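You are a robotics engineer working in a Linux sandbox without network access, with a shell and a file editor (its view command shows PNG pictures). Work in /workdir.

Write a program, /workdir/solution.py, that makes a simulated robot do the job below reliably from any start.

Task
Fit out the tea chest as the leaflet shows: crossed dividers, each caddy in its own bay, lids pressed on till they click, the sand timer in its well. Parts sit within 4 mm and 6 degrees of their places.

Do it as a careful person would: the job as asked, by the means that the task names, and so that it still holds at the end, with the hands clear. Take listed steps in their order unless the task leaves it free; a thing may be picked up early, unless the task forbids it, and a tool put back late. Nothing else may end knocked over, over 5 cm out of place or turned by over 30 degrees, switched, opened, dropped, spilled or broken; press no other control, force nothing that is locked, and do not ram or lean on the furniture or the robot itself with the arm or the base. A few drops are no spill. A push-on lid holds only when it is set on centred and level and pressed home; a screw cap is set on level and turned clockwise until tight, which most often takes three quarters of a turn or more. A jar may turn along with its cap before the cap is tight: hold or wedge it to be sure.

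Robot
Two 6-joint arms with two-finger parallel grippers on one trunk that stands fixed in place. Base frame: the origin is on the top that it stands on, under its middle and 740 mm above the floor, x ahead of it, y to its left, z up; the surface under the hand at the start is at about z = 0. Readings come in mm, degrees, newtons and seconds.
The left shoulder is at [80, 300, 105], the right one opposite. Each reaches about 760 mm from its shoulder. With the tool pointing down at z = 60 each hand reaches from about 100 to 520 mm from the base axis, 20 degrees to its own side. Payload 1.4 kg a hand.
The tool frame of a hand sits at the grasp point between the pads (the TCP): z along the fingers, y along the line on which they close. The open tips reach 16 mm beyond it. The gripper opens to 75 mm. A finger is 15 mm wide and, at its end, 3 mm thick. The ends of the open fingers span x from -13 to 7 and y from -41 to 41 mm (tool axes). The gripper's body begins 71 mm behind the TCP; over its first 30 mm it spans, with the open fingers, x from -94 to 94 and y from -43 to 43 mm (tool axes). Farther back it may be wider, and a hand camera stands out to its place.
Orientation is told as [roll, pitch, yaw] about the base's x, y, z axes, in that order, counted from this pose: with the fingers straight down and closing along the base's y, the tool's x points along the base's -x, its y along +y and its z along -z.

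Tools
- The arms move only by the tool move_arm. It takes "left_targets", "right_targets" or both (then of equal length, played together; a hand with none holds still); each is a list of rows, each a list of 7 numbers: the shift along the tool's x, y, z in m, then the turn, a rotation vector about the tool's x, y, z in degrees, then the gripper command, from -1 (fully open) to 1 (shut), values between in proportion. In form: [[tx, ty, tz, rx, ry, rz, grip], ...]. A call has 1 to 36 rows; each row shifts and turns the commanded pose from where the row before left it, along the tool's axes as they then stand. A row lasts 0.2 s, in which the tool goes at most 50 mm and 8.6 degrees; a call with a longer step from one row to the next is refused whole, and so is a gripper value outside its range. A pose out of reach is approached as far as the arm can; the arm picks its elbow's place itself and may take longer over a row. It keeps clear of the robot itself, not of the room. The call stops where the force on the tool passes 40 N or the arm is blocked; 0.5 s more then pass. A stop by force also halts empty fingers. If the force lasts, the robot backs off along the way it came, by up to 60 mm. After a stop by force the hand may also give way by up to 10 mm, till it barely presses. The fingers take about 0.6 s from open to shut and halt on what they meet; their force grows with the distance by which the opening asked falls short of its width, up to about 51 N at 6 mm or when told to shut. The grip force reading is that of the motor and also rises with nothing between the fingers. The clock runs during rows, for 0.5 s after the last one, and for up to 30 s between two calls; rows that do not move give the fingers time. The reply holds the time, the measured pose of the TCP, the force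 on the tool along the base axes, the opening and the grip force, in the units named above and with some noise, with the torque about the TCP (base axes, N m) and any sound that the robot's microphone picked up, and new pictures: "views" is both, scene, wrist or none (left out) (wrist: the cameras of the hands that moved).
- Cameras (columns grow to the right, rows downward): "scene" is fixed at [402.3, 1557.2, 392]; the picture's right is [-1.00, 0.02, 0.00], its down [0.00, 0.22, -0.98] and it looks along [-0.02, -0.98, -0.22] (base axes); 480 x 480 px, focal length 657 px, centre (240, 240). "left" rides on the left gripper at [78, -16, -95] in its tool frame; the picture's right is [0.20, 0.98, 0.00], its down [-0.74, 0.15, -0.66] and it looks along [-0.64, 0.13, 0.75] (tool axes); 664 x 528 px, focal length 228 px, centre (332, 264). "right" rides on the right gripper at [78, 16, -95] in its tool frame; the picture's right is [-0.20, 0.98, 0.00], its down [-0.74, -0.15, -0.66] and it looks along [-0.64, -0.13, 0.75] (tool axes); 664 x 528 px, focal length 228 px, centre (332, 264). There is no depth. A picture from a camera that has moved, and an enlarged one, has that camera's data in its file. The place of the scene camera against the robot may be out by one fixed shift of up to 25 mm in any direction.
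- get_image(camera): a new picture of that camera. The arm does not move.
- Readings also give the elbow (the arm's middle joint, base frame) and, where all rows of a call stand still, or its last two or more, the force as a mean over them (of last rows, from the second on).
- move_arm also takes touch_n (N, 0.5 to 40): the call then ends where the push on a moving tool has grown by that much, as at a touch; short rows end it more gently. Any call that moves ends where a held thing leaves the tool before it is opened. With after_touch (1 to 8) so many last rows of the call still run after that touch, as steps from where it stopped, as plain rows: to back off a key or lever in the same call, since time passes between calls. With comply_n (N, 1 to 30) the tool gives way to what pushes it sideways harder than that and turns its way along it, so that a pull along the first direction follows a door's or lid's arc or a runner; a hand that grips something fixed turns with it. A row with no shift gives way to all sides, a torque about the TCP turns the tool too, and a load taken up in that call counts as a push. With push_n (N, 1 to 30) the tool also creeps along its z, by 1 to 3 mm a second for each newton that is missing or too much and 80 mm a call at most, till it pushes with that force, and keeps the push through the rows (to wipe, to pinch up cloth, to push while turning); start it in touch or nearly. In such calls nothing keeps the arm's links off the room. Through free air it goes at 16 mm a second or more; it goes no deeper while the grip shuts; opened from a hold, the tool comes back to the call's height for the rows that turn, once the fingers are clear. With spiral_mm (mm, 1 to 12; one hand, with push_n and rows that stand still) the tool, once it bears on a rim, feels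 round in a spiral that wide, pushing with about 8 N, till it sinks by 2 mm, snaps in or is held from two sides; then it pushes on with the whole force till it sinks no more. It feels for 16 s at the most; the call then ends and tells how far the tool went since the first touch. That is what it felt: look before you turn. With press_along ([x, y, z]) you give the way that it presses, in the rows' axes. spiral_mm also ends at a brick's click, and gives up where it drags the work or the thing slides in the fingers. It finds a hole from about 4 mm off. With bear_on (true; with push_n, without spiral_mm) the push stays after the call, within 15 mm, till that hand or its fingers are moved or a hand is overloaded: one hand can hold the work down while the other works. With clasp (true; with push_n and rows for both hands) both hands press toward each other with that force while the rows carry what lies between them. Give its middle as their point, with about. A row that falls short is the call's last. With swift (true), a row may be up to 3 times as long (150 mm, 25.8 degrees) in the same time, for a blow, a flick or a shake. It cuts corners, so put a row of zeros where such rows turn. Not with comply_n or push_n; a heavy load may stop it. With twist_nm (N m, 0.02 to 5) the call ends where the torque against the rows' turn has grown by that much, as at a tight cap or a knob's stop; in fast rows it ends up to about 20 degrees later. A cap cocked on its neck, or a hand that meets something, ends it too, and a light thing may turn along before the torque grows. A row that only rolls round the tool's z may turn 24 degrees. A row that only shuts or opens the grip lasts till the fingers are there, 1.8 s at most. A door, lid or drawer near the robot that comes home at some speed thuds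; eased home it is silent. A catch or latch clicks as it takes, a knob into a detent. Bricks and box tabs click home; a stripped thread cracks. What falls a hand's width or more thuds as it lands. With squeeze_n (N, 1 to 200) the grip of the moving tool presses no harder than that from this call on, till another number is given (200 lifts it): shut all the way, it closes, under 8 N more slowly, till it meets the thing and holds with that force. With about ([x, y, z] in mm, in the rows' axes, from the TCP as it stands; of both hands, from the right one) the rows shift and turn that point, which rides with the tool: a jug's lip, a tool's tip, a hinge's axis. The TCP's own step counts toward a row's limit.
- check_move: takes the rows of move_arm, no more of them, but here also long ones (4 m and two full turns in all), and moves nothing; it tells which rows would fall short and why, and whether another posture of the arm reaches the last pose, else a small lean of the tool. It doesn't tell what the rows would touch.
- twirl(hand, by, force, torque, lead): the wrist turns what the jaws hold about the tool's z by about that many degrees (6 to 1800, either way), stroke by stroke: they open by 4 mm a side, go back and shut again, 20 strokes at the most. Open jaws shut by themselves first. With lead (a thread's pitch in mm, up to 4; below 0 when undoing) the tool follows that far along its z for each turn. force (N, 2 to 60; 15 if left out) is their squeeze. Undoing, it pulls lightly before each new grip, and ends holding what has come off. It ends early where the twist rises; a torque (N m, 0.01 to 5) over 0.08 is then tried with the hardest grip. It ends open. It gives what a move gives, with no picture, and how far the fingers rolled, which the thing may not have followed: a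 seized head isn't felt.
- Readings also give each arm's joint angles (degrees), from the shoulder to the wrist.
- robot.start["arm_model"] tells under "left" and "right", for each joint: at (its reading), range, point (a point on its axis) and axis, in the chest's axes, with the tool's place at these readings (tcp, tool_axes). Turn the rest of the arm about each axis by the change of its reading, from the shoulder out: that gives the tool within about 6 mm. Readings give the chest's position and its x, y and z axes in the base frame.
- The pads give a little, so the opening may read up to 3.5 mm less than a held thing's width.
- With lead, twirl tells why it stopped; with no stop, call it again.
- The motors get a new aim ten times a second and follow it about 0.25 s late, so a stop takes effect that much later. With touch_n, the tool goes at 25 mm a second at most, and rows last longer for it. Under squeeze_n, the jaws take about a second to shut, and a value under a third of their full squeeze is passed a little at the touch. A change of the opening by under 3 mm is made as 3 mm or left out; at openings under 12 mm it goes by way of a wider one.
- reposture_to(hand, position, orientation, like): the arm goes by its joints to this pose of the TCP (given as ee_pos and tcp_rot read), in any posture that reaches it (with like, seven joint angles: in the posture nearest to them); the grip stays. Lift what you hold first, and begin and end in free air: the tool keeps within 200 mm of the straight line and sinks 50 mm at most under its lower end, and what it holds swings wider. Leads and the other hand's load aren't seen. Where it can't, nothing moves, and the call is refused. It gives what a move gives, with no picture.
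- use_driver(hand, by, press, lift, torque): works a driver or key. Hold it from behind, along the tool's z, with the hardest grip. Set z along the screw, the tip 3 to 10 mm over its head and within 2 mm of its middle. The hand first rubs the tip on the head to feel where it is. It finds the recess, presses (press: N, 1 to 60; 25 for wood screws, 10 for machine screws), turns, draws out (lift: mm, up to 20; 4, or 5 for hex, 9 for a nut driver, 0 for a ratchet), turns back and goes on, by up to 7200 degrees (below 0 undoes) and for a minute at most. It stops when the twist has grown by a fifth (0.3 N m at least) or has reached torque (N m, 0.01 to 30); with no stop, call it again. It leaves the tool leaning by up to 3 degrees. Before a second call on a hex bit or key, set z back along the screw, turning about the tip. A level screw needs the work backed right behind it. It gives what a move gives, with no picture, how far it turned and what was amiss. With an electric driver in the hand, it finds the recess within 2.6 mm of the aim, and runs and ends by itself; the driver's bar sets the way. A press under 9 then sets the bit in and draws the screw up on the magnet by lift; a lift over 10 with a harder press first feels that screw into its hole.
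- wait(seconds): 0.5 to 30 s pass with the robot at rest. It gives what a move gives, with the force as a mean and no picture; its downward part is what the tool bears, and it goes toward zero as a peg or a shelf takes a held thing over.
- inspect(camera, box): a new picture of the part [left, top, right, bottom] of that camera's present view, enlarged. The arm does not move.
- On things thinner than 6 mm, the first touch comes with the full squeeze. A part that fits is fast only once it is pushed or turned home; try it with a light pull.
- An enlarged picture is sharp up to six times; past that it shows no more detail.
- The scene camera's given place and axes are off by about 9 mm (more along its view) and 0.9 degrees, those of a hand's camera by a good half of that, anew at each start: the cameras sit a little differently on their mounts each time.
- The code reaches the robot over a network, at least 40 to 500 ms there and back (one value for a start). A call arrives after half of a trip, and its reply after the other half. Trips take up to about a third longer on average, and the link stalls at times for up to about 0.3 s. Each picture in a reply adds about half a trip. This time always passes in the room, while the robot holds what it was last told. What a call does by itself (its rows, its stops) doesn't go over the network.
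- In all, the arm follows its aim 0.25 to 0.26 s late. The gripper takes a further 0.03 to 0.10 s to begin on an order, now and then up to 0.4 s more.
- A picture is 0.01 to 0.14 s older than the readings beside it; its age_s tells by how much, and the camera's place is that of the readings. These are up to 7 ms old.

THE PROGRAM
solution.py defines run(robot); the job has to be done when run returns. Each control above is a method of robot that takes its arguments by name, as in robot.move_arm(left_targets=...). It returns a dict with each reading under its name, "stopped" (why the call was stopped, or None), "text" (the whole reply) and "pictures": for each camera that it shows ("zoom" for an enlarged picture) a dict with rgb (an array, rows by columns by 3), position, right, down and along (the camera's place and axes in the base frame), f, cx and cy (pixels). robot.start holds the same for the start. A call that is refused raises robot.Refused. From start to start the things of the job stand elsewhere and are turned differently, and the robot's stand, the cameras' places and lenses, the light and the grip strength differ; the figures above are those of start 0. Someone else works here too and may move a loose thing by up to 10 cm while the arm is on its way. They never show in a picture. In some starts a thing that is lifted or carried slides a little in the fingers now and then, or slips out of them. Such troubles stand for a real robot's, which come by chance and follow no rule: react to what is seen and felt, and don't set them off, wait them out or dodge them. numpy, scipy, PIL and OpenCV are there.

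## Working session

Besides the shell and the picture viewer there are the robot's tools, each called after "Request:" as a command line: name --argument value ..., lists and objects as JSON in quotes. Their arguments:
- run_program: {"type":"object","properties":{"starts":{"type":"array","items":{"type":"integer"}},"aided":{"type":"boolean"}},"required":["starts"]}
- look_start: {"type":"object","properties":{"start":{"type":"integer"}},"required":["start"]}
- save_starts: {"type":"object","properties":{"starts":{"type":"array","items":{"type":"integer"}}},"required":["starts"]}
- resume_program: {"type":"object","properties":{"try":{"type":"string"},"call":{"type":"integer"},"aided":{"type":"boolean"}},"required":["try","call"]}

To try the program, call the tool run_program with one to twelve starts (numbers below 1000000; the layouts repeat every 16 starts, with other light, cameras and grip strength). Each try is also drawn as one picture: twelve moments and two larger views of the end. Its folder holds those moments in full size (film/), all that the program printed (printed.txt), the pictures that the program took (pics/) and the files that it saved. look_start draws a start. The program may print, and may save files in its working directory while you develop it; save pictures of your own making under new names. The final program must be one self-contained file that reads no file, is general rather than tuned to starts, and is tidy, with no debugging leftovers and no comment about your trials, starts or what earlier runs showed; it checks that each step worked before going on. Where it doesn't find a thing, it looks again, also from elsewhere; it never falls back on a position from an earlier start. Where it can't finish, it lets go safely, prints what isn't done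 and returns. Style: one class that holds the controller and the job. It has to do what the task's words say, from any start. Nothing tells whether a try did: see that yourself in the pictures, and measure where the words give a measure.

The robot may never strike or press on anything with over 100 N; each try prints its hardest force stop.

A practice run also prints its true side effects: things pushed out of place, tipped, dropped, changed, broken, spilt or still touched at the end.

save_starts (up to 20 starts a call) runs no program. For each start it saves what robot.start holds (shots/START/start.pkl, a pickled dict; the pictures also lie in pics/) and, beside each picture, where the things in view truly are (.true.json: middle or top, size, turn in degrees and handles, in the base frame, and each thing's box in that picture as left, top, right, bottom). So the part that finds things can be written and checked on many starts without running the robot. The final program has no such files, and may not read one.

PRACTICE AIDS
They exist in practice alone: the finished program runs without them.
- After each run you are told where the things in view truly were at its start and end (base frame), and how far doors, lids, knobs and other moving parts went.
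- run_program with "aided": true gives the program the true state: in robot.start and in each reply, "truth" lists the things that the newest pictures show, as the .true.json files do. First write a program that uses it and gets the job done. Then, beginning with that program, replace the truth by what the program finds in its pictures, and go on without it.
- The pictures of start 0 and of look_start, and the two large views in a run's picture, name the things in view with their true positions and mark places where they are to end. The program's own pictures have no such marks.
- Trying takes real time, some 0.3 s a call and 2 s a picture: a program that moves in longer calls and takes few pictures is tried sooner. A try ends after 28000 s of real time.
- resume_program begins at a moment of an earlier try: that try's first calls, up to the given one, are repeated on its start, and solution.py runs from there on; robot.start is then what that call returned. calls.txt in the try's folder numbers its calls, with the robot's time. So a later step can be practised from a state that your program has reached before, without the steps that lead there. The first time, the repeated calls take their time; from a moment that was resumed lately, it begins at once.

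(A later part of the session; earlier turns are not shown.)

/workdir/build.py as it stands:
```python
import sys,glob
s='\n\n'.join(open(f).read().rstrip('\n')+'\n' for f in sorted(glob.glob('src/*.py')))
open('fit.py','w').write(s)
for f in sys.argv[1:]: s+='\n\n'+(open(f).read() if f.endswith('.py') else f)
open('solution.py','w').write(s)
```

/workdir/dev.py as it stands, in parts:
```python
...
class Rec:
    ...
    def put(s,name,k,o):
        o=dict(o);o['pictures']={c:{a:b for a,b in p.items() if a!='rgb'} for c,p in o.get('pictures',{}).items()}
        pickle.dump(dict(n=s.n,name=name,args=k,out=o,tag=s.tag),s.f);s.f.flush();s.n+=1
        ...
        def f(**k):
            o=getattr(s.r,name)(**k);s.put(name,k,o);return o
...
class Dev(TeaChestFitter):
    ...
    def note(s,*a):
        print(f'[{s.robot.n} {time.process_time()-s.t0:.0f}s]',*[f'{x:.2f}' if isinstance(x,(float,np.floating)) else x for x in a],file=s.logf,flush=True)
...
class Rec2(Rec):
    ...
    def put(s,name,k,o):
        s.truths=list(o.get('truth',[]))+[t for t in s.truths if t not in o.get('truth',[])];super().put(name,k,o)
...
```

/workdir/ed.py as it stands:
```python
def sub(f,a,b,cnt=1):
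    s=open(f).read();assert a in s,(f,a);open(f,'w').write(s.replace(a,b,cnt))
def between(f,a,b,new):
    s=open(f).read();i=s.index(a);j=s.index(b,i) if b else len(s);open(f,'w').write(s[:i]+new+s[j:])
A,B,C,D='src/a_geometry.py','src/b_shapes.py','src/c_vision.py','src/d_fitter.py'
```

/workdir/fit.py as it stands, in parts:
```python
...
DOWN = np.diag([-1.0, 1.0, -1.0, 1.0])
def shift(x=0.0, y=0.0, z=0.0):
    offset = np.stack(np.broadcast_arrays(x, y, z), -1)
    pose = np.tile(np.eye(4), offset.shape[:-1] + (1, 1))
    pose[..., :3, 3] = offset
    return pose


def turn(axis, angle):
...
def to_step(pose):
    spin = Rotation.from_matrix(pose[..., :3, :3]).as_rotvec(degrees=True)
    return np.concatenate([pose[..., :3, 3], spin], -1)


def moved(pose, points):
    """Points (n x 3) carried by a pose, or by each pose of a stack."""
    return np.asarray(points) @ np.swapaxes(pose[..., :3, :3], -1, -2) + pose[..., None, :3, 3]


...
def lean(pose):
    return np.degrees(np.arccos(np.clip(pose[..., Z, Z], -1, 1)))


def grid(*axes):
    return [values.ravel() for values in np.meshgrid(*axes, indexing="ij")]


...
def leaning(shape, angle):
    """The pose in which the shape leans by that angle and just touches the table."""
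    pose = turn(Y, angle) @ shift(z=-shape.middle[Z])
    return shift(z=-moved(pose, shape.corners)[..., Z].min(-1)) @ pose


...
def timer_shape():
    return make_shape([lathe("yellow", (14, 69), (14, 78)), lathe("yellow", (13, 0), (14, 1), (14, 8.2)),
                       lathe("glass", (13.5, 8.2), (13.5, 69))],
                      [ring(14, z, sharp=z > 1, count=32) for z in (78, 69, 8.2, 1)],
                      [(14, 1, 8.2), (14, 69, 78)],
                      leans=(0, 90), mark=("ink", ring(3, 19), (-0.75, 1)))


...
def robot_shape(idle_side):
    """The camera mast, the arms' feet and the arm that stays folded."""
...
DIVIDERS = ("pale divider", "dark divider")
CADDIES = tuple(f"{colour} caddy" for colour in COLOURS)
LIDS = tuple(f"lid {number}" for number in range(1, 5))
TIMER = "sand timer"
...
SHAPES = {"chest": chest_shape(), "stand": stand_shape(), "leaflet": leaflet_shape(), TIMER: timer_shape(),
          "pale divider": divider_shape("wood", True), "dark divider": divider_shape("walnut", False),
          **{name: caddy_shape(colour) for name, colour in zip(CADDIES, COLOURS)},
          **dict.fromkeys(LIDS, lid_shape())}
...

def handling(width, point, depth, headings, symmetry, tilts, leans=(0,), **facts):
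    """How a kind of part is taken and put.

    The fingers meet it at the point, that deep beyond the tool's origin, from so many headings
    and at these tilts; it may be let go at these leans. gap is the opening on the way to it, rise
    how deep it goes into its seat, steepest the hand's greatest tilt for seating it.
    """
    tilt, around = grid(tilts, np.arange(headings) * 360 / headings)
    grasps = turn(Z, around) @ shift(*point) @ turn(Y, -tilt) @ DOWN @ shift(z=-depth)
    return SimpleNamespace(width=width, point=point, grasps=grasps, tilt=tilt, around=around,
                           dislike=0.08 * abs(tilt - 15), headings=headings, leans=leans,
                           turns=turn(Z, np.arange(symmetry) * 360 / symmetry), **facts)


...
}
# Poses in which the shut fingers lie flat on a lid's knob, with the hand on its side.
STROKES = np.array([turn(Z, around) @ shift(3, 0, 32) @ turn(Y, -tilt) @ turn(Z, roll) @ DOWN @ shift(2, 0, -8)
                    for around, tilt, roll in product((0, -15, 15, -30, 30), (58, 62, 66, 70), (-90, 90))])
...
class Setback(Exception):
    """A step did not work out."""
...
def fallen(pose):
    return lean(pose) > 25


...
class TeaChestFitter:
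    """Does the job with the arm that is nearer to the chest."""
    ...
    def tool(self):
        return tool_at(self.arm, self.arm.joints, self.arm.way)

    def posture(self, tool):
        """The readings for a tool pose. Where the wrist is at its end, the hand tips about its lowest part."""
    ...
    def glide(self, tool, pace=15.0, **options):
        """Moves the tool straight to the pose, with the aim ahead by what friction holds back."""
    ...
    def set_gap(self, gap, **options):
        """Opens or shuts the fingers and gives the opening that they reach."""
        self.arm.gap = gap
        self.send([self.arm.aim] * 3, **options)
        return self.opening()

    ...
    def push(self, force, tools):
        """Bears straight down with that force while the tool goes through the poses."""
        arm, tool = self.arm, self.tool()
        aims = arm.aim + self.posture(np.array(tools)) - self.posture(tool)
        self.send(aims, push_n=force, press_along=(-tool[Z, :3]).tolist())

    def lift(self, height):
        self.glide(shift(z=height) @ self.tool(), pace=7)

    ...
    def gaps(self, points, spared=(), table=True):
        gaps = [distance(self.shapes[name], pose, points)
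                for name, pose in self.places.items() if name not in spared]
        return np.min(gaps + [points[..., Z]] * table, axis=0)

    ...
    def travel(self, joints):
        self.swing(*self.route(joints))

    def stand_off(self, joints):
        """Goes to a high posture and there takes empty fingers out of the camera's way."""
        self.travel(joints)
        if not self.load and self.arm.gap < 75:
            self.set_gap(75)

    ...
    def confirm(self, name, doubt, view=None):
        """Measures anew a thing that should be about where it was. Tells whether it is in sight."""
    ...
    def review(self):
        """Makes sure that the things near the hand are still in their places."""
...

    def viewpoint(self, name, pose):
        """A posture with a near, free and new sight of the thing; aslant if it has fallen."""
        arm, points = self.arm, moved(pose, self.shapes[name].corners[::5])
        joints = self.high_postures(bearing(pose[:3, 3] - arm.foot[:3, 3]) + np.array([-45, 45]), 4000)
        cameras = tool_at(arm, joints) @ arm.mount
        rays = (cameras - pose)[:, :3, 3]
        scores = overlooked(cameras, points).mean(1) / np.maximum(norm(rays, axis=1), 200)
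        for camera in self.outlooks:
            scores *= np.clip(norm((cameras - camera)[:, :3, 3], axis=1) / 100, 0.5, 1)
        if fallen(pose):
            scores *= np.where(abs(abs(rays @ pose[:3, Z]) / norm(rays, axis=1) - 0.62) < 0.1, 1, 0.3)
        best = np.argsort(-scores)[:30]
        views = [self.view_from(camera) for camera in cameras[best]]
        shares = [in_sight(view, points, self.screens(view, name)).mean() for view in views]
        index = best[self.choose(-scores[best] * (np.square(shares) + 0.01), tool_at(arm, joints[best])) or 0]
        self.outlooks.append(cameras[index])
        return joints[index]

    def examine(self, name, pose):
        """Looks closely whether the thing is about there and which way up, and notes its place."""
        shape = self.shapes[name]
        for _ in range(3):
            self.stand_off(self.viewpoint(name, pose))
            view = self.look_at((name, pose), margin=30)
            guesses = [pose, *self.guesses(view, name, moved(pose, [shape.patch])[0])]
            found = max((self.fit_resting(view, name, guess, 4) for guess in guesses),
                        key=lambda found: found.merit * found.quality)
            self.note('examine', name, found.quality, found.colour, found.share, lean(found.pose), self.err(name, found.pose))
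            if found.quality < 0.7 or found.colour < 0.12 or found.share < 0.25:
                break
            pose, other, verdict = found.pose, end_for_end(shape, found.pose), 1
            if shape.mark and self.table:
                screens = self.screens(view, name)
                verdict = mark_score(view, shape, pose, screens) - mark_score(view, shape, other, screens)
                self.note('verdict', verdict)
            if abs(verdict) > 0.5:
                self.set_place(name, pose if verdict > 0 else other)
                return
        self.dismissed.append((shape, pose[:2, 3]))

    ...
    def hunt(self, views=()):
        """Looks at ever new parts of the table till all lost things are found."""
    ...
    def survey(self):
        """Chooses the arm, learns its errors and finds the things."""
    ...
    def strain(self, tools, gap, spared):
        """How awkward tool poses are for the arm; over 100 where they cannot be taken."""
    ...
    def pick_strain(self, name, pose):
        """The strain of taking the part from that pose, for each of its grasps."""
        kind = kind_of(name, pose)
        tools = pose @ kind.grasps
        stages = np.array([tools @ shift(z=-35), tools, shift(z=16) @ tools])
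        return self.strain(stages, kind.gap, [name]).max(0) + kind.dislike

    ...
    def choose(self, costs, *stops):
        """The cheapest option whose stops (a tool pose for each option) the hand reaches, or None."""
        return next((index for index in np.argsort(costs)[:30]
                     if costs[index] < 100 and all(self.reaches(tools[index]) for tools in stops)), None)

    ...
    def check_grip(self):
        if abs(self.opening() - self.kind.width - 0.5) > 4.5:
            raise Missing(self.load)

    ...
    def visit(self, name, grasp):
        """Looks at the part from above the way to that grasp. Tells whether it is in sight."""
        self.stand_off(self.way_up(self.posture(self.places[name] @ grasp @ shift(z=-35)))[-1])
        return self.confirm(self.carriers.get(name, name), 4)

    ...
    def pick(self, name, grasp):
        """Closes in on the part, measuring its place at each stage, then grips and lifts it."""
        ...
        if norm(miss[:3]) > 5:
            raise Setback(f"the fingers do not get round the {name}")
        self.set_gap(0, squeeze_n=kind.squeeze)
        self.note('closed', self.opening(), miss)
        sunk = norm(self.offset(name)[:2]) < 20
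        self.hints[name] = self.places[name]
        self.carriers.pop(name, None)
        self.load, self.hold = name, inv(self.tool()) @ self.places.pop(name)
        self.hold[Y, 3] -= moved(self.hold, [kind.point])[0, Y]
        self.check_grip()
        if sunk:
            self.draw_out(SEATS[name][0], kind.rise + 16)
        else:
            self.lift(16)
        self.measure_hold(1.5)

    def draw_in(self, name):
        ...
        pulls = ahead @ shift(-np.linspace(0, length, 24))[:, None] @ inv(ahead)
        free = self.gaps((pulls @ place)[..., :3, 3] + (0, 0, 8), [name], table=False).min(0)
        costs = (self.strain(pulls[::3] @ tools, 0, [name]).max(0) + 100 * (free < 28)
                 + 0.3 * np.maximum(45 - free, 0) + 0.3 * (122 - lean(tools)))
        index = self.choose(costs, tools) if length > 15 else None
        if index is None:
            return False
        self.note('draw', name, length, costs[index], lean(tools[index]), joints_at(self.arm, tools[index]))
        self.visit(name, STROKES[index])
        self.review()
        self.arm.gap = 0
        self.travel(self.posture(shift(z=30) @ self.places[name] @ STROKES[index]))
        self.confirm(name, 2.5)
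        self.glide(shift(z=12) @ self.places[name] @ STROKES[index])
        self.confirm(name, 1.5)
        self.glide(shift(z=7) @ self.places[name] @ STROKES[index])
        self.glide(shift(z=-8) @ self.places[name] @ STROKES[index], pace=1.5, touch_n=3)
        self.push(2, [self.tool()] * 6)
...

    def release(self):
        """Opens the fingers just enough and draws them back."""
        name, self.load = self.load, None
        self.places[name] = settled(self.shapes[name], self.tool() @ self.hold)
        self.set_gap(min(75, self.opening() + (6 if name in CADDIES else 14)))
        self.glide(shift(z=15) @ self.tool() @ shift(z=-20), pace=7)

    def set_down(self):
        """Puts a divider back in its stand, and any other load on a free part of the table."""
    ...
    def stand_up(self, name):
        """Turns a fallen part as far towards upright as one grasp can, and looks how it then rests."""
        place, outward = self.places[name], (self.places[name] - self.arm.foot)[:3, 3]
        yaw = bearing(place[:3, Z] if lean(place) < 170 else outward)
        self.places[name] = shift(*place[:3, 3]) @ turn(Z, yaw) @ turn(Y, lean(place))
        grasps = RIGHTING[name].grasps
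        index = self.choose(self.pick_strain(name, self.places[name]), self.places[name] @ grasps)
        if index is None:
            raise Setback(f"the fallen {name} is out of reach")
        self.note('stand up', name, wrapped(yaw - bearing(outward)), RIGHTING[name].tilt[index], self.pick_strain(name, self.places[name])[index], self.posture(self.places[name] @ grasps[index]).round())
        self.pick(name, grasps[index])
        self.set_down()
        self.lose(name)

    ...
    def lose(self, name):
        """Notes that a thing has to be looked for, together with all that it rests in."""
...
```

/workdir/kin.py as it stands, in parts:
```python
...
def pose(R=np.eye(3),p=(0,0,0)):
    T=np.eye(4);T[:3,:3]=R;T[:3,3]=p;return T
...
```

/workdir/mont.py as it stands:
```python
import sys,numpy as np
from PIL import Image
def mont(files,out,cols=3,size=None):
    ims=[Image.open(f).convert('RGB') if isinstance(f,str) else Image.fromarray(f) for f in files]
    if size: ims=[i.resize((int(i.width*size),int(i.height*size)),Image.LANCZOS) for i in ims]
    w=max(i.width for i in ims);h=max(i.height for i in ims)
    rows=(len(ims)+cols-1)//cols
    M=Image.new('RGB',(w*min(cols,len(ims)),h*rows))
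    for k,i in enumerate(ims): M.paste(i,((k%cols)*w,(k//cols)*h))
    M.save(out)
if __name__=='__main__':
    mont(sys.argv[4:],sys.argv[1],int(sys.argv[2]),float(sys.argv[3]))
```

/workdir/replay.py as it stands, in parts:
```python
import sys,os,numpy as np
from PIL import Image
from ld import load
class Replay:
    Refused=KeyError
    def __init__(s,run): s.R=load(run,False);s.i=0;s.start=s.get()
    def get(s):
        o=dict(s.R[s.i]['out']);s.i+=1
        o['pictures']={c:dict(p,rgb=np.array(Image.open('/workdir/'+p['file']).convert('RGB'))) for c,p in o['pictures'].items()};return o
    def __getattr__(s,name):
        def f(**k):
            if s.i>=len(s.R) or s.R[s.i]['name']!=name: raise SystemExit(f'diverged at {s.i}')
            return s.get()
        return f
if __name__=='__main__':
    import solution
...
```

Request:
run_program --starts '[0,3,5,12]' --aided true

```text
start 0: the program ran to its end; ended at 683 s after 430 calls; force stops 0; side effects: none; picture: runs/028_start0/film.png
truly, at the start (base frame, mm): tea chest middle [379.0, 189.0, 26.0], turned -127.0 degrees; pale divider middle [559.0, 328.0, 30.0], turned -56.0 degrees; dark divider middle [516.0, 299.0, 30.0], turned -56.0 degrees; tea caddy middle [247.0, 308.0, 37.0], turned -170.0 degrees; tea caddy middle [174.0, 206.0, 37.0], turned 58.0 degrees; tea caddy middle [267.0, -2.0, 37.0], turned -145.0 degrees; tea caddy middle [213.0, 93.0, 37.0], turned 163.0 degrees; sand timer middle [136.0, -17.0, 39.0], turned 28.0 degrees; caddy lid middle [349.0, 409.0, 14.0], turned -52.0 degrees; caddy lid middle [642.0, 593.0, 14.0], turned 68.0 degrees; caddy lid middle [486.0, 459.0, 14.0], turned 160.0 degrees; caddy lid middle [465.0, 578.0, 14.0], turned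 -58.0 degrees; divider stand middle [537.0, 314.0, 10.0], turned -146.0 degrees; leaflet middle [603.0, 70.0, 133.0], turned -124.0 degrees
truly, at the end (base frame, mm): tea chest middle [379.0, 190.0, 26.0], turned -127.0 degrees; pale divider middle [559.0, 328.0, 30.0], turned -56.0 degrees; dark divider middle [516.0, 299.0, 30.0], turned -56.0 degrees; tea caddy middle [247.0, 308.0, 37.0], turned -170.0 degrees; tea caddy middle [174.0, 206.0, 37.0], turned 58.0 degrees; tea caddy middle [413.0, -9.0, 25.0], turned 146.0 degrees; tea caddy middle [157.0, -1.0, 37.0], turned -155.0 degrees; sand timer middle [139.0, 168.0, 14.0], turned 54.0 degrees; caddy lid middle [349.0, 409.0, 14.0], turned -52.0 degrees; caddy lid middle [642.0, 593.0, 14.0], turned 68.0 degrees; caddy lid middle [486.0, 459.0, 14.0], turned 160.0 degrees; caddy lid middle [465.0, 578.0, 14.0], turned -58.0 degrees; leaflet middle [603.0, 70.0, 133.0], turned -124.0 degrees

start 3: the program ran to its end; ended at 652 s after 437 calls; force stops 0; side effects: none; picture: runs/028_start3/film.png
truly, at the start (base frame, mm): tea chest middle [389.0, -246.0, 26.0], turned 74.0 degrees; pale divider middle [400.0, -24.0, 30.0], turned 29.0 degrees; dark divider middle [425.0, -69.0, 30.0], turned 29.0 degrees; tea caddy middle [509.0, -650.0, 37.0], turned -153.0 degrees; tea caddy middle [152.0, -429.0, 37.0], turned 26.0 degrees; tea caddy middle [448.0, -568.0, 37.0], turned -155.0 degrees; sand timer middle [362.0, -445.0, 39.0], turned -25.0 degrees; caddy lid middle [155.0, 15.0, 14.0], turned 93.0 degrees; caddy lid middle [531.0, 1.0, 14.0], turned 128.0 degrees; caddy lid middle [209.0, 140.0, 14.0], turned -143.0 degrees; caddy lid middle [470.0, 183.0, 14.0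], turned -44.0 degrees; leaflet middle [647.0, -279.0, 133.0], turned -91.0 degrees; divider stand middle [412.0, -46.0, 10.0], turned -61.0 degrees
truly, at the end (base frame, mm): tea chest middle [389.0, -246.0, 26.0], turned 74.0 degrees; pale divider middle [400.0, -24.0, 30.0], turned 29.0 degrees; dark divider middle [425.0, -69.0, 30.0], turned 29.0 degrees; tea caddy middle [509.0, -650.0, 37.0], turned -153.0 degrees; tea caddy middle [224.0, -337.0, 37.0], turned -111.0 degrees; tea caddy middle [293.0, -563.0, 37.0], turned -61.0 degrees; tea caddy middle [457.0, -534.0, 37.0], turned -178.0 degrees; sand timer middle [371.0, -384.0, 14.0], turned 18.0 degrees; caddy lid middle [155.0, 15.0, 14.0], turned 93.0 degrees; caddy lid middle [531.0, 1.0, 14.0], turned 128.0 degrees; caddy lid middle [209.0, 140.0, 14.0], turned -143.0 degrees; caddy lid middle [470.0, 183.0, 14.0], turned -44.0 degrees; leaflet middle [647.0, -279.0, 133.0], turned -91.0 degrees

start 5: the program ran to its end; ended at 1463 s after 782 calls; force stops 0; side effects: none; picture: runs/028_start5/film.png
truly, at the start (base frame, mm): tea chest middle [375.0, 97.0, 26.0], turned 26.0 degrees; pale divider middle [401.0, 356.0, 30.0], turned -48.0 degrees; dark divider middle [363.0, 321.0, 30.0], turned -48.0 degrees; tea caddy middle [386.0, -151.0, 37.0], turned 131.0 degrees; tea caddy middle [264.0, 209.0, 37.0], turned 49.0 degrees; tea caddy middle [207.0, 19.0, 37.0], turned 49.0 degrees; tea caddy middle [128.0, 82.0, 37.0], turned 118.0 degrees; sand timer middle [137.0, -206.0, 39.0], turned -72.0 degrees; caddy lid middle [586.0, 418.0, 14.0], turned -76.0 degrees; caddy lid middle [653.0, 551.0, 14.0], turned 124.0 degrees; caddy lid middle [473.0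, 238.0, 14.0], turned 14.0 degrees; caddy lid middle [323.0, 444.0, 14.0], turned -176.0 degrees; divider stand middle [382.0, 338.0, 10.0], turned -138.0 degrees; leaflet middle [626.0, -31.0, 133.0], turned -134.0 degrees
truly, at the end (base frame, mm): tea chest middle [375.0, 97.0, 26.0], turned 26.0 degrees; pale divider middle [401.0, 356.0, 30.0], turned -48.0 degrees; dark divider middle [363.0, 321.0, 30.0], turned -48.0 degrees; tea caddy middle [386.0, -151.0, 37.0], turned 131.0 degrees; tea caddy middle [266.0, 209.0, 37.0], turned 47.0 degrees; tea caddy middle [121.0, 80.0, 37.0], turned 35.0 degrees; sand timer middle [131.0, -100.0, 14.0], turned -91.0 degrees; caddy lid middle [588.0, 439.0, 14.0], turned -67.0 degrees; caddy lid middle [473.0, 240.0, 14.0], turned 15.0 degrees; caddy lid middle [326.0, 453.0, 14.0], turned -166.0 degrees; divider stand middle [382.0, 338.0, 10.0], turned -138.0 degrees

start 12: the program ran to its end; ended at 464 s after 277 calls; force stops 0; side effects: tea timer is still touched; picture: runs/028_start12/film.png
truly, at the start (base frame, mm): tea chest middle [365.0, -134.0, 26.0], turned 87.0 degrees; pale divider middle [236.0, 44.0, 30.0], turned 41.0 degrees; dark divider middle [270.0, 6.0, 30.0], turned 41.0 degrees; tea caddy middle [514.0, -248.0, 37.0], turned -13.0 degrees; tea caddy middle [586.0, -436.0, 37.0], turned -115.0 degrees; tea caddy middle [342.0, -433.0, 37.0], turned 99.0 degrees; tea caddy middle [629.0, -267.0, 37.0], turned 57.0 degrees; sand timer middle [468.0, -360.0, 39.0], turned -147.0 degrees; caddy lid middle [285.0, 145.0, 14.0], turned 140.0 degrees; caddy lid middle [86.0, 102.0, 14.0], turned -69.0 degrees; caddy lid middle [-14.0, 141.0, 14.0], turned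 -2.0 degrees; caddy lid middle [32.0, -149.0, 14.0], turned 36.0 degrees; divider stand middle [253.0, 25.0, 10.0], turned -49.0 degrees; leaflet middle [638.0, -36.0, 133.0], turned -47.0 degrees
truly, at the end (base frame, mm): tea chest middle [365.0, -134.0, 26.0], turned 87.0 degrees; pale divider middle [236.0, 44.0, 30.0], turned 41.0 degrees; dark divider middle [270.0, 6.0, 30.0], turned 41.0 degrees; tea caddy middle [514.0, -248.0, 37.0], turned -13.0 degrees; tea caddy middle [586.0, -436.0, 37.0], turned -115.0 degrees; tea caddy middle [342.0, -433.0, 37.0], turned 99.0 degrees; tea caddy middle [629.0, -267.0, 37.0], turned 57.0 degrees; sand timer middle [444.0, -397.0, 52.0], turned 65.0 degrees; caddy lid middle [285.0, 145.0, 14.0], turned 140.0 degrees; caddy lid middle [86.0, 102.0, 14.0], turned -69.0 degrees; caddy lid middle [-14.0, 141.0, 14.0], turned -2.0 degrees; caddy lid middle [32.0, -149.0, 14.0], turned 36.0 degrees; divider stand middle [253.0, 25.0, 10.0], turned -49.0 degrees; leaflet middle [638.0, -36.0, 133.0], turned -47.0 degrees
```

```bash
cd /workdir && for s in 0 12; do ./lg 028_start$s "TROUBLE|CRASH|END|REPLY|rest|Error|DROP|stand up|verdict|DEFEAT" 130 | head -42; done
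```

```text
== runs/028_start0
[85 26s] DROP sand timer [133.96 -14.93 154.44]
[87 26s] TROUBLE Missing('the sand timer is not where it was')
[97 28s] verdict 1.00
[97 28s] TROUBLE Setback('the fallen sand timer is out of reach')
[97 28s] TROUBLE Setback('the fallen sand timer is out of reach')
[97 28s] TROUBLE Setback('the fallen sand timer is out of reach')
[97 28s] TROUBLE Setback('the fallen sand timer is out of reach')
[97 28s] TROUBLE Setback('the fallen sand timer is out of reach')
[97 28s] TROUBLE Setback('the fallen sand timer is out of reach')
[97 28s] TROUBLE Setback('the fallen sand timer is out of reach')
[97 28s] TROUBLE Setback('the fallen sand timer is out of reach')
[113 29s] DROP blue caddy [264.32   1.65 147.35]
[115 29s] TROUBLE Missing('the blue caddy is not where it was')
[125 31s] verdict 0.00
[128 32s] verdict -1.00
[129 32s] stand up blue caddy -116.61 -44 4.79 [-89.  27.  97.  46.  44.  79.]
[143 35s] rest 0 [280.   0.] 12.15
[154 36s] verdict 1.00
[170 37s] DROP blue caddy [280.76   0.09 146.95]
[172 37s] TROUBLE Missing('the blue caddy is not where it was')
[182 39s] verdict 0.00
[185 40s] verdict 0.00
[188 41s] verdict 0.00
[191 41s] verdict -1.00
[191 41s] TROUBLE Setback('the fallen blue caddy is out of reach')
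[191 41s] TROUBLE Setback('the fallen blue caddy is out of reach')
[191 41s] TROUBLE Setback('the fallen blue caddy is out of reach')
[191 42s] TROUBLE Setback('the fallen blue caddy is out of reach')
[191 42s] TROUBLE Setback('the fallen blue caddy is out of reach')
[191 42s] TROUBLE Setback('the fallen blue caddy is out of reach')
[207 43s] DROP yellow caddy [208.92  95.88 148.6 ]
[209 43s] TROUBLE Missing('the yellow caddy is not where it was')
[219 45s] verdict 1.00
[220 45s] stand up yellow caddy 64.09 96 40.75 [-60.  48.  57.  71.   4.  57.]
[225 46s] TROUBLE Missing('the blue caddy is not where it was')
[233 48s] verdict 0.00
[236 48s] verdict 0.00
[239 49s] verdict -1.00
[240 49s] stand up yellow caddy 64.18 96 40.75 [-60.  48.  57.  71.   4.  57.]
[254 52s] rest 90 [315.74   9.58] 1.84
[265 53s] verdict 0.00
== runs/028_start12
[88 28s] DROP sand timer [ 462.96 -361.25  157.13]
[90 28s] TROUBLE Missing('the sand timer is not where it was')
[106 31s] verdict 0.49
[109 32s] verdict 1.00
[110 32s] stand up sand timer 115.27 -48 2.10 [-19.  28.  96.  43. -40. -79.]
[113 32s] TROUBLE Missing('the sand timer is not where it was')
[116 33s] verdict 1.00
[117 33s] stand up sand timer -84.11 60 17.80 [-44.  54.  58.  78.  27. -52.]
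[123 34s] REPLY None {'right hand out of reach, approached as far as the arm can': 'row 1 (row 1: joint 4 at its end (1 is at the 
[129 34s] TROUBLE Setback('the fingers do not get round the sand timer')
[130 34s] stand up sand timer -84.87 60 11.76 [-45.  53.  60.  77.  27. -53.]
[146 37s] rest 0 [ 440.  -400.1] 2.44
[156 38s] verdict 1.00
[172 39s] DROP sand timer [ 440.93 -400.27  156.08]
[174 39s] TROUBLE Missing('the sand timer is not where it was')
[184 41s] verdict 1.75
[185 41s] stand up sand timer -82.61 60 7.93 [-50.  51.  65.  76.  26. -49.]
[199 44s] rest 0 [ 440.  -400.1] 2.76
[210 45s] verdict 1.00
[226 45s] DROP sand timer [ 440.15 -401.95  157.57]
[227 45s] REPLY None {'heard': 'thud'}
[228 45s] TROUBLE Missing('the sand timer is not where it was')
[238 47s] verdict 1.98
[239 47s] stand up sand timer -87.20 56 5.81 [-52.  50.  69.  75.  30. -51.]
[253 50s] rest 0 [ 440.  -400.1] 2.87
[264 51s] verdict -1.00
[265 51s] stand up sand timer 0.00 -180 42.27 [-15.  35.  81.  56.   2.   3.]
[278 55s] TROUBLE Setback('there is no room to put the sand timer down')
[278 57s] TROUBLE Setback('there is no room to put the sand timer down')
[278 59s] TROUBLE Setback('there is no room to put the sand timer down')
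[278 61s] TROUBLE Setback('there is no room to put the sand timer down')
[278 64s] TROUBLE Setback('there is no room to put the sand timer down')
[278 66s] TROUBLE Setback('there is no room to put the sand timer down')
[278 68s] TROUBLE Setback('there is no room to put the sand timer down')
[278 70s] TROUBLE Setback('there is no room to put the sand timer down')
[278 73s] TROUBLE Setback('there is no room to put the sand timer down')
[278 75s] TROUBLE Setback('there is no room to put the sand timer down')
[278 77s] TROUBLE Setback('there is no room to put the sand timer down')
[278 79s] TROUBLE Setback('there is no room to put the sand timer down')
[278 81s] TROUBLE Setback('there is no room to put the sand timer down')
[278 84s] TROUBLE Setback('there is no room to put the sand timer down')
```

```bash
cd /workdir && for s in 0 3 5; do ./lg 028_start$s "TROUBLE|CRASH|END|rest|Error|DROP|stand up|DEFEAT" 100 | uniq -f2 | sed 's/TROUBLE //; s/is not where it was//' | tail -n +$([ $s = 0 ] && echo 18 || echo 1); done; python mont.py v/a.png 3 0.7 runs/028_start0/o0097.jpg runs/028_start0/o0191.jpg runs/028_start12/o0109.jpg
```

```text
[277 58s] stand up yellow caddy -116.63 -44 4.42 [-69.  19. 108.  45.  45.  82.]
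[291 61s] rest 0 [160.   0.] 6.13
[317 63s] DROP yellow caddy [158.25   0.34 147.78]
[319 63s] Missing('the yellow caddy ')
[337 66s] Missing('the sand timer ')
[362 70s] DROP yellow caddy [ 79.09  51.19 149.83]
[364 70s] Missing('the yellow caddy ')
[375 73s] stand up yellow caddy 36.80 88 40.37 [-80.  32.  84.  64.  -2.  30.]
[389 76s] rest 90 [315.74   9.58] 2.62
[411 80s] stand up yellow caddy -116.88 -44 4.57 [-69.  19. 109.  45.  45.  82.]
[425 83s] rest 0 [160.   0.] 6.12
[431 83s] END
== runs/028_start3
[91 24s] DROP sand timer [ 359.53 -444.67  155.81]
[93 24s] Missing('the sand timer ')
[103 27s] Setback('the fallen sand timer is out of reach')
[119 28s] DROP blue caddy [ 146.18 -431.14  148.61]
[121 28s] Missing('the blue caddy ')
[137 30s] stand up blue caddy -116.91 -88 40.63 [-72. -18. 141.  56.  -0.  62.]
[142 31s] Missing('the sand timer ')
[159 34s] stand up blue caddy -117.57 -88 40.62 [-72. -18. 141.  55.  -0.  61.]
[173 37s] rest 90 [ 326.16 -546.06] -1.47
[190 40s] stand up blue caddy 177.51 -40 2.92 [-41. -16. 154.  -9.  -5.  -5.]
[204 43s] rest 0 [ 340.  -539.9] 3.72
[230 45s] DROP blue caddy [ 341.25 -541.07  148.31]
[232 45s] Missing('the blue caddy ')
[243 47s] stand up blue caddy 30.58 100 43.34 [-26.  54.  47.  70.   3.  25.]
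[257 50s] rest 90 [ 372.04 -521.4 ] 3.03
[275 52s] stand up blue caddy -115.03 -44 4.18 [-56.  20. 107.  47.  44.  81.]
[289 55s] rest 0 [ 340.  -539.9] 3.44
[317 57s] DROP blue caddy [ 340.5  -541.95  147.99]
[319 57s] Missing('the blue caddy ')
[345 61s] DROP yellow caddy [ 440.36 -567.39  145.95]
[347 61s] Missing('the yellow caddy ')
[373 64s] DROP yellow caddy [ 430.69 -633.36  139.76]
[375 64s] Missing('the yellow caddy ')
[386 66s] stand up yellow caddy 119.30 -40 4.93 [-15.  31.  94.  41. -50. -75.]
[400 69s] rest 0 [ 480.  -479.9] 5.57
[426 71s] DROP yellow caddy [ 478.41 -479.51  145.63]
[428 71s] Missing('the yellow caddy ')
[438 73s] END
== runs/028_start5
[85 27s] DROP sand timer [ 136.8  -201.3   153.75]
[87 27s] Missing('the sand timer ')
[108 28s] DROP sand timer [ 110.07 -198.95  152.55]
[110 28s] Missing('the sand timer ')
[125 31s] stand up sand timer -45.56 108 42.17 [-80.  33.  83.  47. -13. -37.]
[143 34s] rest 90 [239.  -99.9] 4.23
[154 35s] stand up sand timer 86.04 -60 9.85 [ -70.   40.   73.   75.  -30. -112.]
[168 38s] rest 0 [ 100.  -119.9] 5.17
[195 40s] DROP sand timer [ 102.34 -118.96  154.48]
[197 40s] Missing('the sand timer ')
[210 42s] stand up sand timer -60.54 128 44.53 [-93.  33.  87.  35. -34. -52.]
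[226 45s] rest 90 [159.  -99.9] 8.95
[237 46s] stand up sand timer 97.15 -48 3.86 [ -76.   37.   81.   72.  -42. -108.]
[240 46s] Missing('the sand timer ')
[252 49s] stand up sand timer -103.52 -88 40.84 [-82.  31.  87.  59.   1.  83.]
[266 53s] rest 90 [ 199.5  -133.67] -2.08
[277 54s] stand up sand timer 17.14 96 40.15 [-74.  30.  89.  53.   0.  15.]
[295 58s] rest 90 [239.  -99.9] 3.11
[320 60s] DROP blue caddy [204.28  17.87 148.35]
[322 60s] Missing('the blue caddy ')
[348 63s] DROP blue caddy [258.73  41.24 148.26]
[350 63s] Missing('the blue caddy ')
[361 66s] stand up blue caddy -48.88 88 40.38 [-72.  36.  78.  65.   0. -38.]
[375 69s] rest 90 [297.  -59.9] 3.60
[387 71s] stand up blue caddy -123.59 -52 8.19 [-72.  23. 100.  41.  35.  68.]
[401 73s] rest 0 [580.  240.1] 16.71
[428 75s] DROP blue caddy [576.56 239.47 143.43]
[430 75s] Missing('the blue caddy ')
[441 78s] stand up blue caddy 59.84 -132 46.71 [ -10.   62.   51.   48.   39. -116.]
[455 81s] rest 90 [470.42 475.84] 10.92
[478 86s] stand up blue caddy -97.41 -44 6.41 [  6.  46.  67.  75.  45. 105.]
[492 88s] rest 0 [500.  500.1] 7.78
[494 88s] Missing('the blue caddy ')
[505 90s] stand up blue caddy -85.50 -100 46.46 [ 21.  53.  51.  74. -10.  91.]
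[519 94s] rest 90 [492.04 441.6 ] 1.42
[531 96s] stand up blue caddy 132.14 -44 4.09 [ 34.  21. 108.  25. -40. -54.]
[545 98s] rest 0 [500.  480.1] 7.00
[571 100s] DROP yellow caddy [129.03  84.11 147.4 ]
[573 100s] Missing('the yellow caddy ')
[593 104s] stand up yellow caddy 124.04 -44 6.49 [ 52.  -4. 136.  42. -46. -84.]
[607 106s] rest 0 [600.  280.1] 13.15
[633 108s] DROP yellow caddy [567.19 281.42 130.28]
[635 108s] Missing('the yellow caddy ')
[661 114s] stand up yellow caddy -105.19 -48 8.68 [-27.  46.  64.  67.  41.  91.]
[675 116s] rest 0 [600.  260.1] 10.48
[702 118s] DROP yellow caddy [589.3  260.13 137.12]
[704 118s] Missing('the yellow caddy ')
[724 123s] stand up yellow caddy 86.97 -116 45.15 [ -4.  55.  53.  72.  26. -83.]
[729 123s] Missing('the lid 3 ')
[733 124s] stand up yellow caddy 87.53 -112 43.68 [ -3.  54.  54.  72.  22. -84.]
[747 127s] rest 90 [218.5    8.06] 3.42
[758 129s] stand up yellow caddy -178.57 -44 2.12 [-64. -24. 155.   0.   2.   4.]
[772 132s] rest 0 [120.   80.1] 10.20
[783 133s] END
```

View /workdir/v/a.png

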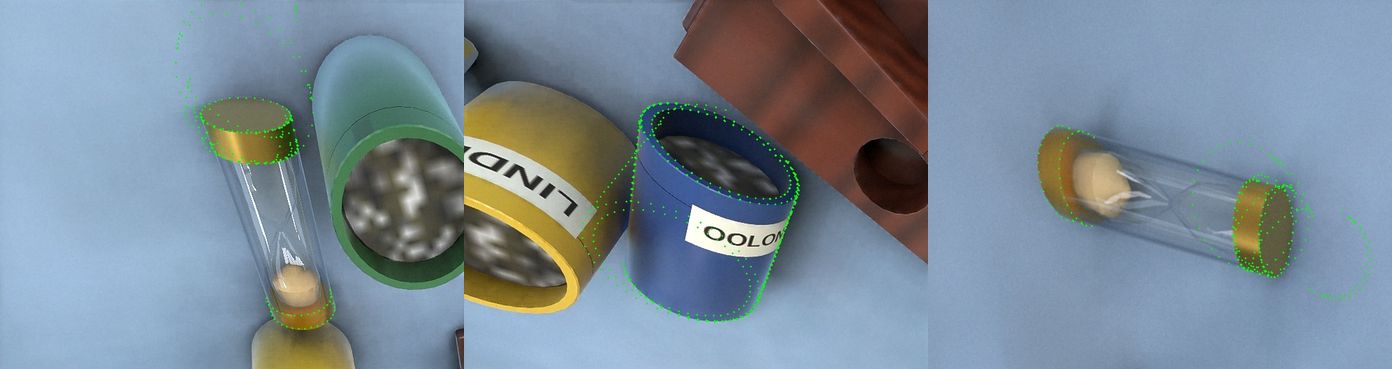

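```bash
cd /workdir && cat > e9.py <<'E'
from ed import *
sub(B,'(-0.75, 1))','(-0.8, 0.8))')
between(D,'def handling(','# Poses in which the shut','''def handling(width, heights, depth, tilts, headings=24, symmetry=1, aside=0, leans=(0,), **facts):
    """How a kind of part is taken and put.

    The fingers meet it at one of the heights, aside from its axis and that deep beyond the
    tool's origin, at these tilts and from so many headings; it may be let go at these leans.
    gap is the opening on the way to it, rise how deep it goes into its seat and steepest the
    hand's greatest tilt for seating it.
    """
    height, tilt, around = grid(heights, tilts, np.arange(headings) * 360 / headings)
    grasps = turn(Z, around) @ shift(aside, 0, height) @ turn(Y, -tilt) @ DOWN @ shift(z=-depth)
    return SimpleNamespace(width=width, grasps=grasps, height=height, tilt=tilt, around=around,
                           dislike=0.08 * abs(tilt - 15), headings=headings, leans=leans,
                           turns=turn(Z, np.arange(symmetry) * 360 / symmetry), **facts)


def righting(width, heights, leans, steepest, squeeze):
    """How a fallen part is taken: best so that the hand can stand it up, else lay it down anew."""
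    kind = handling(width, heights, 8, np.arange(-172, 180, 8), leans=leans,
                    gap=width + 13, squeeze=squeeze, rise=0)
    steep = np.interp(abs(kind.tilt), (steepest - 12, steepest, steepest + 4), (0, 5, 40))
    kind.dislike = (np.maximum(steep, 40 * (kind.height < max(heights) / 2))
                    + 8 * abs(np.sin(np.radians(kind.around))) + 100 * (abs(kind.tilt) > max(leans) + 45))
    return kind


TILTS = (-36, -24, -12, 0, 8, 15, 22, 30, 37, 44, 50, 56, 62)
HANDLING = {
    **dict.fromkeys(DIVIDERS, handling(6, [28], 8, TILTS[3:-2], headings=2, symmetry=2, aside=19,
                                       gap=32, squeeze=50, rise=43, steepest=50)),
    **dict.fromkeys(CADDIES, handling(50, [66], 8, TILTS, gap=75, squeeze=30, rise=43, steepest=44)),
    **dict.fromkeys(LIDS, handling(16, [21.5], 10, TILTS[:-2], symmetry=24,
                                   gap=40, squeeze=40, rise=7, steepest=30)),
    TIMER: handling(28, [72], 8, TILTS, symmetry=24, gap=55, squeeze=20, rise=25, steepest=37),
}
RIGHTING = {
    **dict.fromkeys(CADDIES, righting(50, [14, 42, 62], (0, -90, 90), steepest=52, squeeze=30)),
    **dict.fromkeys(LIDS, righting(50, [8], (-50, 50, -65, 65, -135, 135), steepest=108, squeeze=30)),
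    TIMER: righting(28, [6, 72], (0, -90, 90), steepest=60, squeeze=20),
}
# Poses in which the tips of the shut fingers touch a point.
TOUCHES = handling(0, [0], 16, TILTS[:-4]).grasps
''')
sub(D,'moved(self.hold, [kind.point])[0, Y]','(self.hold @ grasp)[Y, 3]')
sub(D,'''        rays = (cameras - pose)[:, :3, 3]
''','''        rays = cameras[:, :3, 3] - points.mean(0)
''')
sub(D,'''        if fallen(pose):
            scores *= np.where(abs(abs(rays @ pose[:3, Z]) / norm(rays, axis=1) - 0.62) < 0.1, 1, 0.3)''','''        if aslant:
            scores *= np.where(abs(abs(rays @ pose[:3, Z]) / norm(rays, axis=1) - 0.68) < 0.07, 1, 0.3)''')
sub(D,'''    def viewpoint(self, name, pose):
        """A posture with a near, free and new sight of the thing; aslant if it has fallen."""''','''    def viewpoint(self, name, pose, aslant):
        """A posture with a near, free and new sight of the thing, if asked aslant to its axis."""''')
sub(D,'''        for _ in range(3):
            self.stand_off(self.viewpoint(name, pose))''','''        for aslant in (fallen(pose), True, True):
            self.stand_off(self.viewpoint(name, pose, aslant))''')
between(D,'''        self.visit(name, STROKES[index])
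''','    def release(','''        self.drag(name, STROKES[index], pulls[:, index], 1)
        return True

    def roll_clear(self, name):
        """Rolls a lying part a little, towards the side where it is easier to take."""
        place, radius = self.places[name], RIGHTING[name].width / 2
        axis = moved(place, np.linspace((0, 0, 6), (0, 0, self.shapes[name].height - 6), 3))

        def hindrance(way):
            return sum(self.pick_strain(name, shift(*step) @ place).min()
                       - 10 * self.gaps(axis + step, [name], table=False).min() for step in (way, 2 * way))

        way = min(radius * place[:3, Y], -radius * place[:3, Y], key=hindrance)
        tools = (shift(*(axis - 0.4 * way + (0, 0, radius)).T)[:, None] @ TOUCHES).reshape(-1, 4, 4)
        pulls = shift(*np.linspace(0, 2.4 * way, 20).T)
        costs = self.strain(np.array([shift(z=30), *pulls[::19]])[:, None] @ tools, 0, [name]).max(0)
        index = self.choose(costs + 0.1 * (180 - lean(tools)) + np.repeat((2, 0, 2), len(TOUCHES)), tools)
        if index is None:
            raise Setback(f"the fallen {name} is out of reach")
        self.note('roll', name, way, costs[index], lean(tools[index]))
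        self.drag(name, inv(place) @ tools[index], pulls, 0.5)

    def drag(self, name, stroke, pulls, share):
        """Lays the shut fingers on the part and draws them along; it follows by that share."""
        self.visit(name, stroke)
        self.review()
        self.arm.gap = 0
        self.travel(self.posture(shift(z=30) @ self.places[name] @ stroke))
        self.confirm(name, 2.5)
        self.glide(shift(z=12) @ self.places[name] @ stroke)
        self.confirm(name, 1.5)
        self.glide(shift(z=7) @ self.places[name] @ stroke)
        self.glide(shift(z=-8) @ self.places[name] @ stroke, pace=1.5, touch_n=3)
        self.push(2, [self.tool()] * 6)
        start = self.tool()
        self.note('touched', to_step(inv(self.places[name]) @ start @ inv(stroke)))
        self.push(2, pulls @ start)
        self.places[name] = shift(*share * (self.tool() - start)[:2, 3]) @ self.places[name]
        self.lift(25)
        self.confirm(name, 4)

''')
sub(D,'''            raise Setback(f"the fallen {name} is out of reach")
        self.note('stand up\'''','''            self.roll_clear(name)
            return
        self.note('stand up\'''')
sub(D,"RIGHTING[name].tilt[index], self","RIGHTING[name].tilt[index], RIGHTING[name].around[index], RIGHTING[name].height[index], self")
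E
python e9.py; cat > x5.py <<'E'
def run(robot):
    import traceback
    d=Dev(Rec2(robot));d.rng=np.random.default_rng(int(robot.start['left_ee_pos'][0]*10))
    d.survey();lid=min(LIDS,key=lambda n:d.pick_strain(n,d.places[n]).min());d.budget={TIMER:2,lid:4,CADDIES[2]:2}
    for n in d.budget:
        for k in range(12):
            try:
                d.hunt()
                if d.load: d.set_down()
                if fallen(d.places[n]): d.stand_up(n)
                elif d.budget[n]:
                    c=d.pick_strain(n,d.places[n]);i=d.choose(c,d.places[n]@HANDLING[n].grasps);d.pick(n,HANDLING[n].grasps[i])
                    d.lift(100 if n in LIDS else 60);d.glide(d.tool()@turn(Y,d.rng.uniform(-15,15))@turn(X,d.rng.choice([-1,1])*(70 if n in LIDS else 25)));d.budget[n]-=1;d.note('DROP',n,d.tool()[:3,3])
                    d.set_gap(75);d.set_gap(0);d.check_grip()
                else: break
            except Setback as e:
                d.note('TROUBLE',repr(e))
                if isinstance(e,Missing): d.lose(e.name)
            except Defeat as e: d.note('DEFEAT',e);d.lost={};break
            except Exception: d.note('CRASH',traceback.format_exc()[-700:]);return
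    d.note('END')
E
python build.py dev.py x5.py; cat > t3.py <<'E'
from fit import *
import pickle,time,resource
from replay import Replay
r=Replay('028_start0');f=TeaChestFitter(r)
f.places={'chest':shift(379,189),'green caddy':shift(174,206),'robot':np.eye(4),'lid 1':shift(300,0),'red caddy':shift(247,308)};f.shapes['robot']=robot_shape(-1)
for n in (TIMER,CADDIES[3],LIDS[1]):
    t=time.time();c=f.pick_strain(n,shift(200,50)@leaning(SHAPES[n],SHAPES[n].leans[1]));print(len(c),(c<100).sum(),c.min(),time.time()-t)
print(resource.getrusage(0).ru_maxrss/1000)
E
python t3.py
```

```text
2112 53 8.93153456429314 0.301954984664917
3168 168 12.395311778734715 0.3551456928253174
1056 32 6.892036735986622 0.10646796226501465
300.156
```

Request:
run_program --starts '[0,3,7,12]' --aided true

```text
start 0: the program ran to its end; ended at 890 s after 528 calls; force stops 0; side effects: none; picture: runs/029_start0/film.png
truly, at the start (base frame, mm): tea chest middle [379.0, 189.0, 26.0], turned -127.0 degrees; pale divider middle [559.0, 328.0, 30.0], turned -56.0 degrees; dark divider middle [516.0, 299.0, 30.0], turned -56.0 degrees; tea caddy middle [247.0, 308.0, 37.0], turned -170.0 degrees; tea caddy middle [174.0, 206.0, 37.0], turned 58.0 degrees; tea caddy middle [267.0, -2.0, 37.0], turned -145.0 degrees; tea caddy middle [213.0, 93.0, 37.0], turned 163.0 degrees; sand timer middle [136.0, -17.0, 39.0], turned 28.0 degrees; caddy lid middle [349.0, 409.0, 14.0], turned -52.0 degrees; caddy lid middle [642.0, 593.0, 14.0], turned 68.0 degrees; caddy lid middle [486.0, 459.0, 14.0], turned 160.0 degrees; caddy lid middle [465.0, 578.0, 14.0], turned -58.0 degrees; divider stand middle [537.0, 314.0, 10.0], turned -146.0 degrees; leaflet middle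 [603.0, 70.0, 133.0], turned -124.0 degrees
truly, at the end (base frame, mm): tea chest middle [379.0, 189.0, 26.0], turned -127.0 degrees; pale divider middle [559.0, 328.0, 30.0], turned -56.0 degrees; dark divider middle [516.0, 299.0, 30.0], turned -56.0 degrees; tea caddy middle [247.0, 308.0, 37.0], turned -170.0 degrees; tea caddy middle [174.0, 206.0, 37.0], turned 58.0 degrees; tea caddy middle [140.0, -2.0, 37.0], turned 135.0 degrees; tea caddy middle [213.0, 93.0, 37.0], turned 163.0 degrees; sand timer middle [103.0, 119.0, 39.0], turned 40.0 degrees; caddy lid middle [349.0, 409.0, 14.0], turned -52.0 degrees; caddy lid middle [643.0, 593.0, 14.0], turned 69.0 degrees; caddy lid middle [486.0, 459.0, 14.0], turned 160.0 degrees; caddy lid middle [528.0, 514.0, 14.0], turned -33.0 degrees; leaflet middle [603.0, 70.0, 133.0], turned -124.0 degrees

start 3: the program ran to its end; ended at 716 s after 441 calls; force stops 0; side effects: none; picture: runs/029_start3/film.png
truly, at the start (base frame, mm): tea chest middle [389.0, -246.0, 26.0], turned 74.0 degrees; pale divider middle [400.0, -24.0, 30.0], turned 29.0 degrees; dark divider middle [425.0, -69.0, 30.0], turned 29.0 degrees; tea caddy middle [509.0, -650.0, 37.0], turned -153.0 degrees; tea caddy middle [152.0, -429.0, 37.0], turned 26.0 degrees; tea caddy middle [448.0, -568.0, 37.0], turned -155.0 degrees; sand timer middle [362.0, -445.0, 39.0], turned -25.0 degrees; caddy lid middle [155.0, 15.0, 14.0], turned 93.0 degrees; caddy lid middle [531.0, 1.0, 14.0], turned 128.0 degrees; caddy lid middle [209.0, 140.0, 14.0], turned -143.0 degrees; caddy lid middle [470.0, 183.0, 14.0], turned -44.0 degrees; leaflet middle [647.0, -279.0, 133.0], turned -91.0 degrees; divider stand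 middle [412.0, -46.0, 10.0], turned -61.0 degrees
truly, at the end (base frame, mm): tea chest middle [389.0, -246.0, 26.0], turned 74.0 degrees; pale divider middle [400.0, -24.0, 30.0], turned 29.0 degrees; dark divider middle [425.0, -69.0, 30.0], turned 29.0 degrees; tea caddy middle [509.0, -650.0, 37.0], turned -153.0 degrees; tea caddy middle [224.0, -337.0, 37.0], turned -111.0 degrees; tea caddy middle [152.0, -429.0, 37.0], turned 26.0 degrees; tea caddy middle [448.0, -568.0, 37.0], turned -155.0 degrees; sand timer middle [404.0, -459.0, 39.0], turned -27.0 degrees; caddy lid middle [122.0, 216.0, 14.0], turned 87.0 degrees; caddy lid middle [531.0, 1.0, 14.0], turned 128.0 degrees; caddy lid middle [215.0, 169.0, 14.0], turned -145.0 degrees; caddy lid middle [470.0, 183.0, 14.0], turned -44.0 degrees; divider stand middle [412.0, -46.0, 10.0], turned -61.0 degrees

start 7: the program ran to its end; ended at 838 s after 445 calls; force stops 0; side effects: none; picture: runs/029_start7/film.png
truly, at the start (base frame, mm): tea chest middle [435.0, 125.0, 26.0], turned 147.0 degrees; pale divider middle [429.0, 422.0, 30.0], turned -9.0 degrees; dark divider middle [421.0, 371.0, 30.0], turned -9.0 degrees; tea caddy middle [144.0, -54.0, 37.0], turned -109.0 degrees; tea caddy middle [226.0, -18.0, 37.0], turned 139.0 degrees; tea caddy middle [190.0, 140.0, 37.0], turned 74.0 degrees; tea caddy middle [255.0, 64.0, 37.0], turned 117.0 degrees; sand timer middle [304.0, 16.0, 39.0], turned -23.0 degrees; caddy lid middle [788.0, 294.0, 14.0], turned 116.0 degrees; caddy lid middle [762.0, 392.0, 14.0], turned 73.0 degrees; caddy lid middle [515.0, 506.0, 14.0], turned 25.0 degrees; caddy lid middle [646.0, 458.0, 14.0], turned 45.0 degrees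; divider stand middle [425.0, 397.0, 10.0], turned -99.0 degrees; leaflet middle [651.0, -8.0, 133.0], turned -135.0 degrees
truly, at the end (base frame, mm): tea chest middle [435.0, 125.0, 26.0], turned 147.0 degrees; pale divider middle [429.0, 422.0, 30.0], turned -9.0 degrees; dark divider middle [421.0, 371.0, 30.0], turned -9.0 degrees; tea caddy middle [226.0, -18.0, 37.0], turned 139.0 degrees; tea caddy middle [190.0, 140.0, 37.0], turned 74.0 degrees; sand timer middle [339.0, 67.0, 30.0], turned 63.0 degrees; caddy lid middle [788.0, 294.0, 14.0], turned 116.0 degrees; caddy lid middle [762.0, 392.0, 14.0], turned 73.0 degrees; caddy lid middle [515.0, 506.0, 14.0], turned 25.0 degrees; caddy lid middle [646.0, 458.0, 14.0], turned 45.0 degrees; divider stand middle [425.0, 397.0, 10.0], turned -99.0 degrees

start 12: the program ran to its end; ended at 678 s after 408 calls; force stops 0; side effects: none; picture: runs/029_start12/film.png
truly, at the start (base frame, mm): tea chest middle [365.0, -134.0, 26.0], turned 87.0 degrees; pale divider middle [236.0, 44.0, 30.0], turned 41.0 degrees; dark divider middle [270.0, 6.0, 30.0], turned 41.0 degrees; tea caddy middle [514.0, -248.0, 37.0], turned -13.0 degrees; tea caddy middle [586.0, -436.0, 37.0], turned -115.0 degrees; tea caddy middle [342.0, -433.0, 37.0], turned 99.0 degrees; tea caddy middle [629.0, -267.0, 37.0], turned 57.0 degrees; sand timer middle [468.0, -360.0, 39.0], turned -147.0 degrees; caddy lid middle [285.0, 145.0, 14.0], turned 140.0 degrees; caddy lid middle [86.0, 102.0, 14.0], turned -69.0 degrees; caddy lid middle [-14.0, 141.0, 14.0], turned -2.0 degrees; caddy lid middle [32.0, -149.0, 14.0], turned 36.0 degrees; divider stand middle [253.0, 25.0, 10.0], turned -49.0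 degrees; leaflet middle [638.0, -36.0, 133.0], turned -47.0 degrees
truly, at the end (base frame, mm): tea chest middle [365.0, -134.0, 26.0], turned 87.0 degrees; pale divider middle [236.0, 44.0, 30.0], turned 41.0 degrees; dark divider middle [270.0, 6.0, 30.0], turned 41.0 degrees; tea caddy middle [514.0, -248.0, 37.0], turned -13.0 degrees; tea caddy middle [586.0, -436.0, 37.0], turned -115.0 degrees; tea caddy middle [342.0, -433.0, 37.0], turned 99.0 degrees; tea caddy middle [629.0, -267.0, 37.0], turned 57.0 degrees; sand timer middle [445.0, -398.0, 39.0], turned 64.0 degrees; caddy lid middle [285.0, 145.0, 14.0], turned 140.0 degrees; caddy lid middle [-46.0, 219.0, 14.0], turned 17.0 degrees; caddy lid middle [-15.0, 140.0, 14.0], turned -3.0 degrees; caddy lid middle [32.0, -149.0, 14.0], turned 36.0 degrees; divider stand middle [253.0, 25.0, 10.0], turned -49.0 degrees
```

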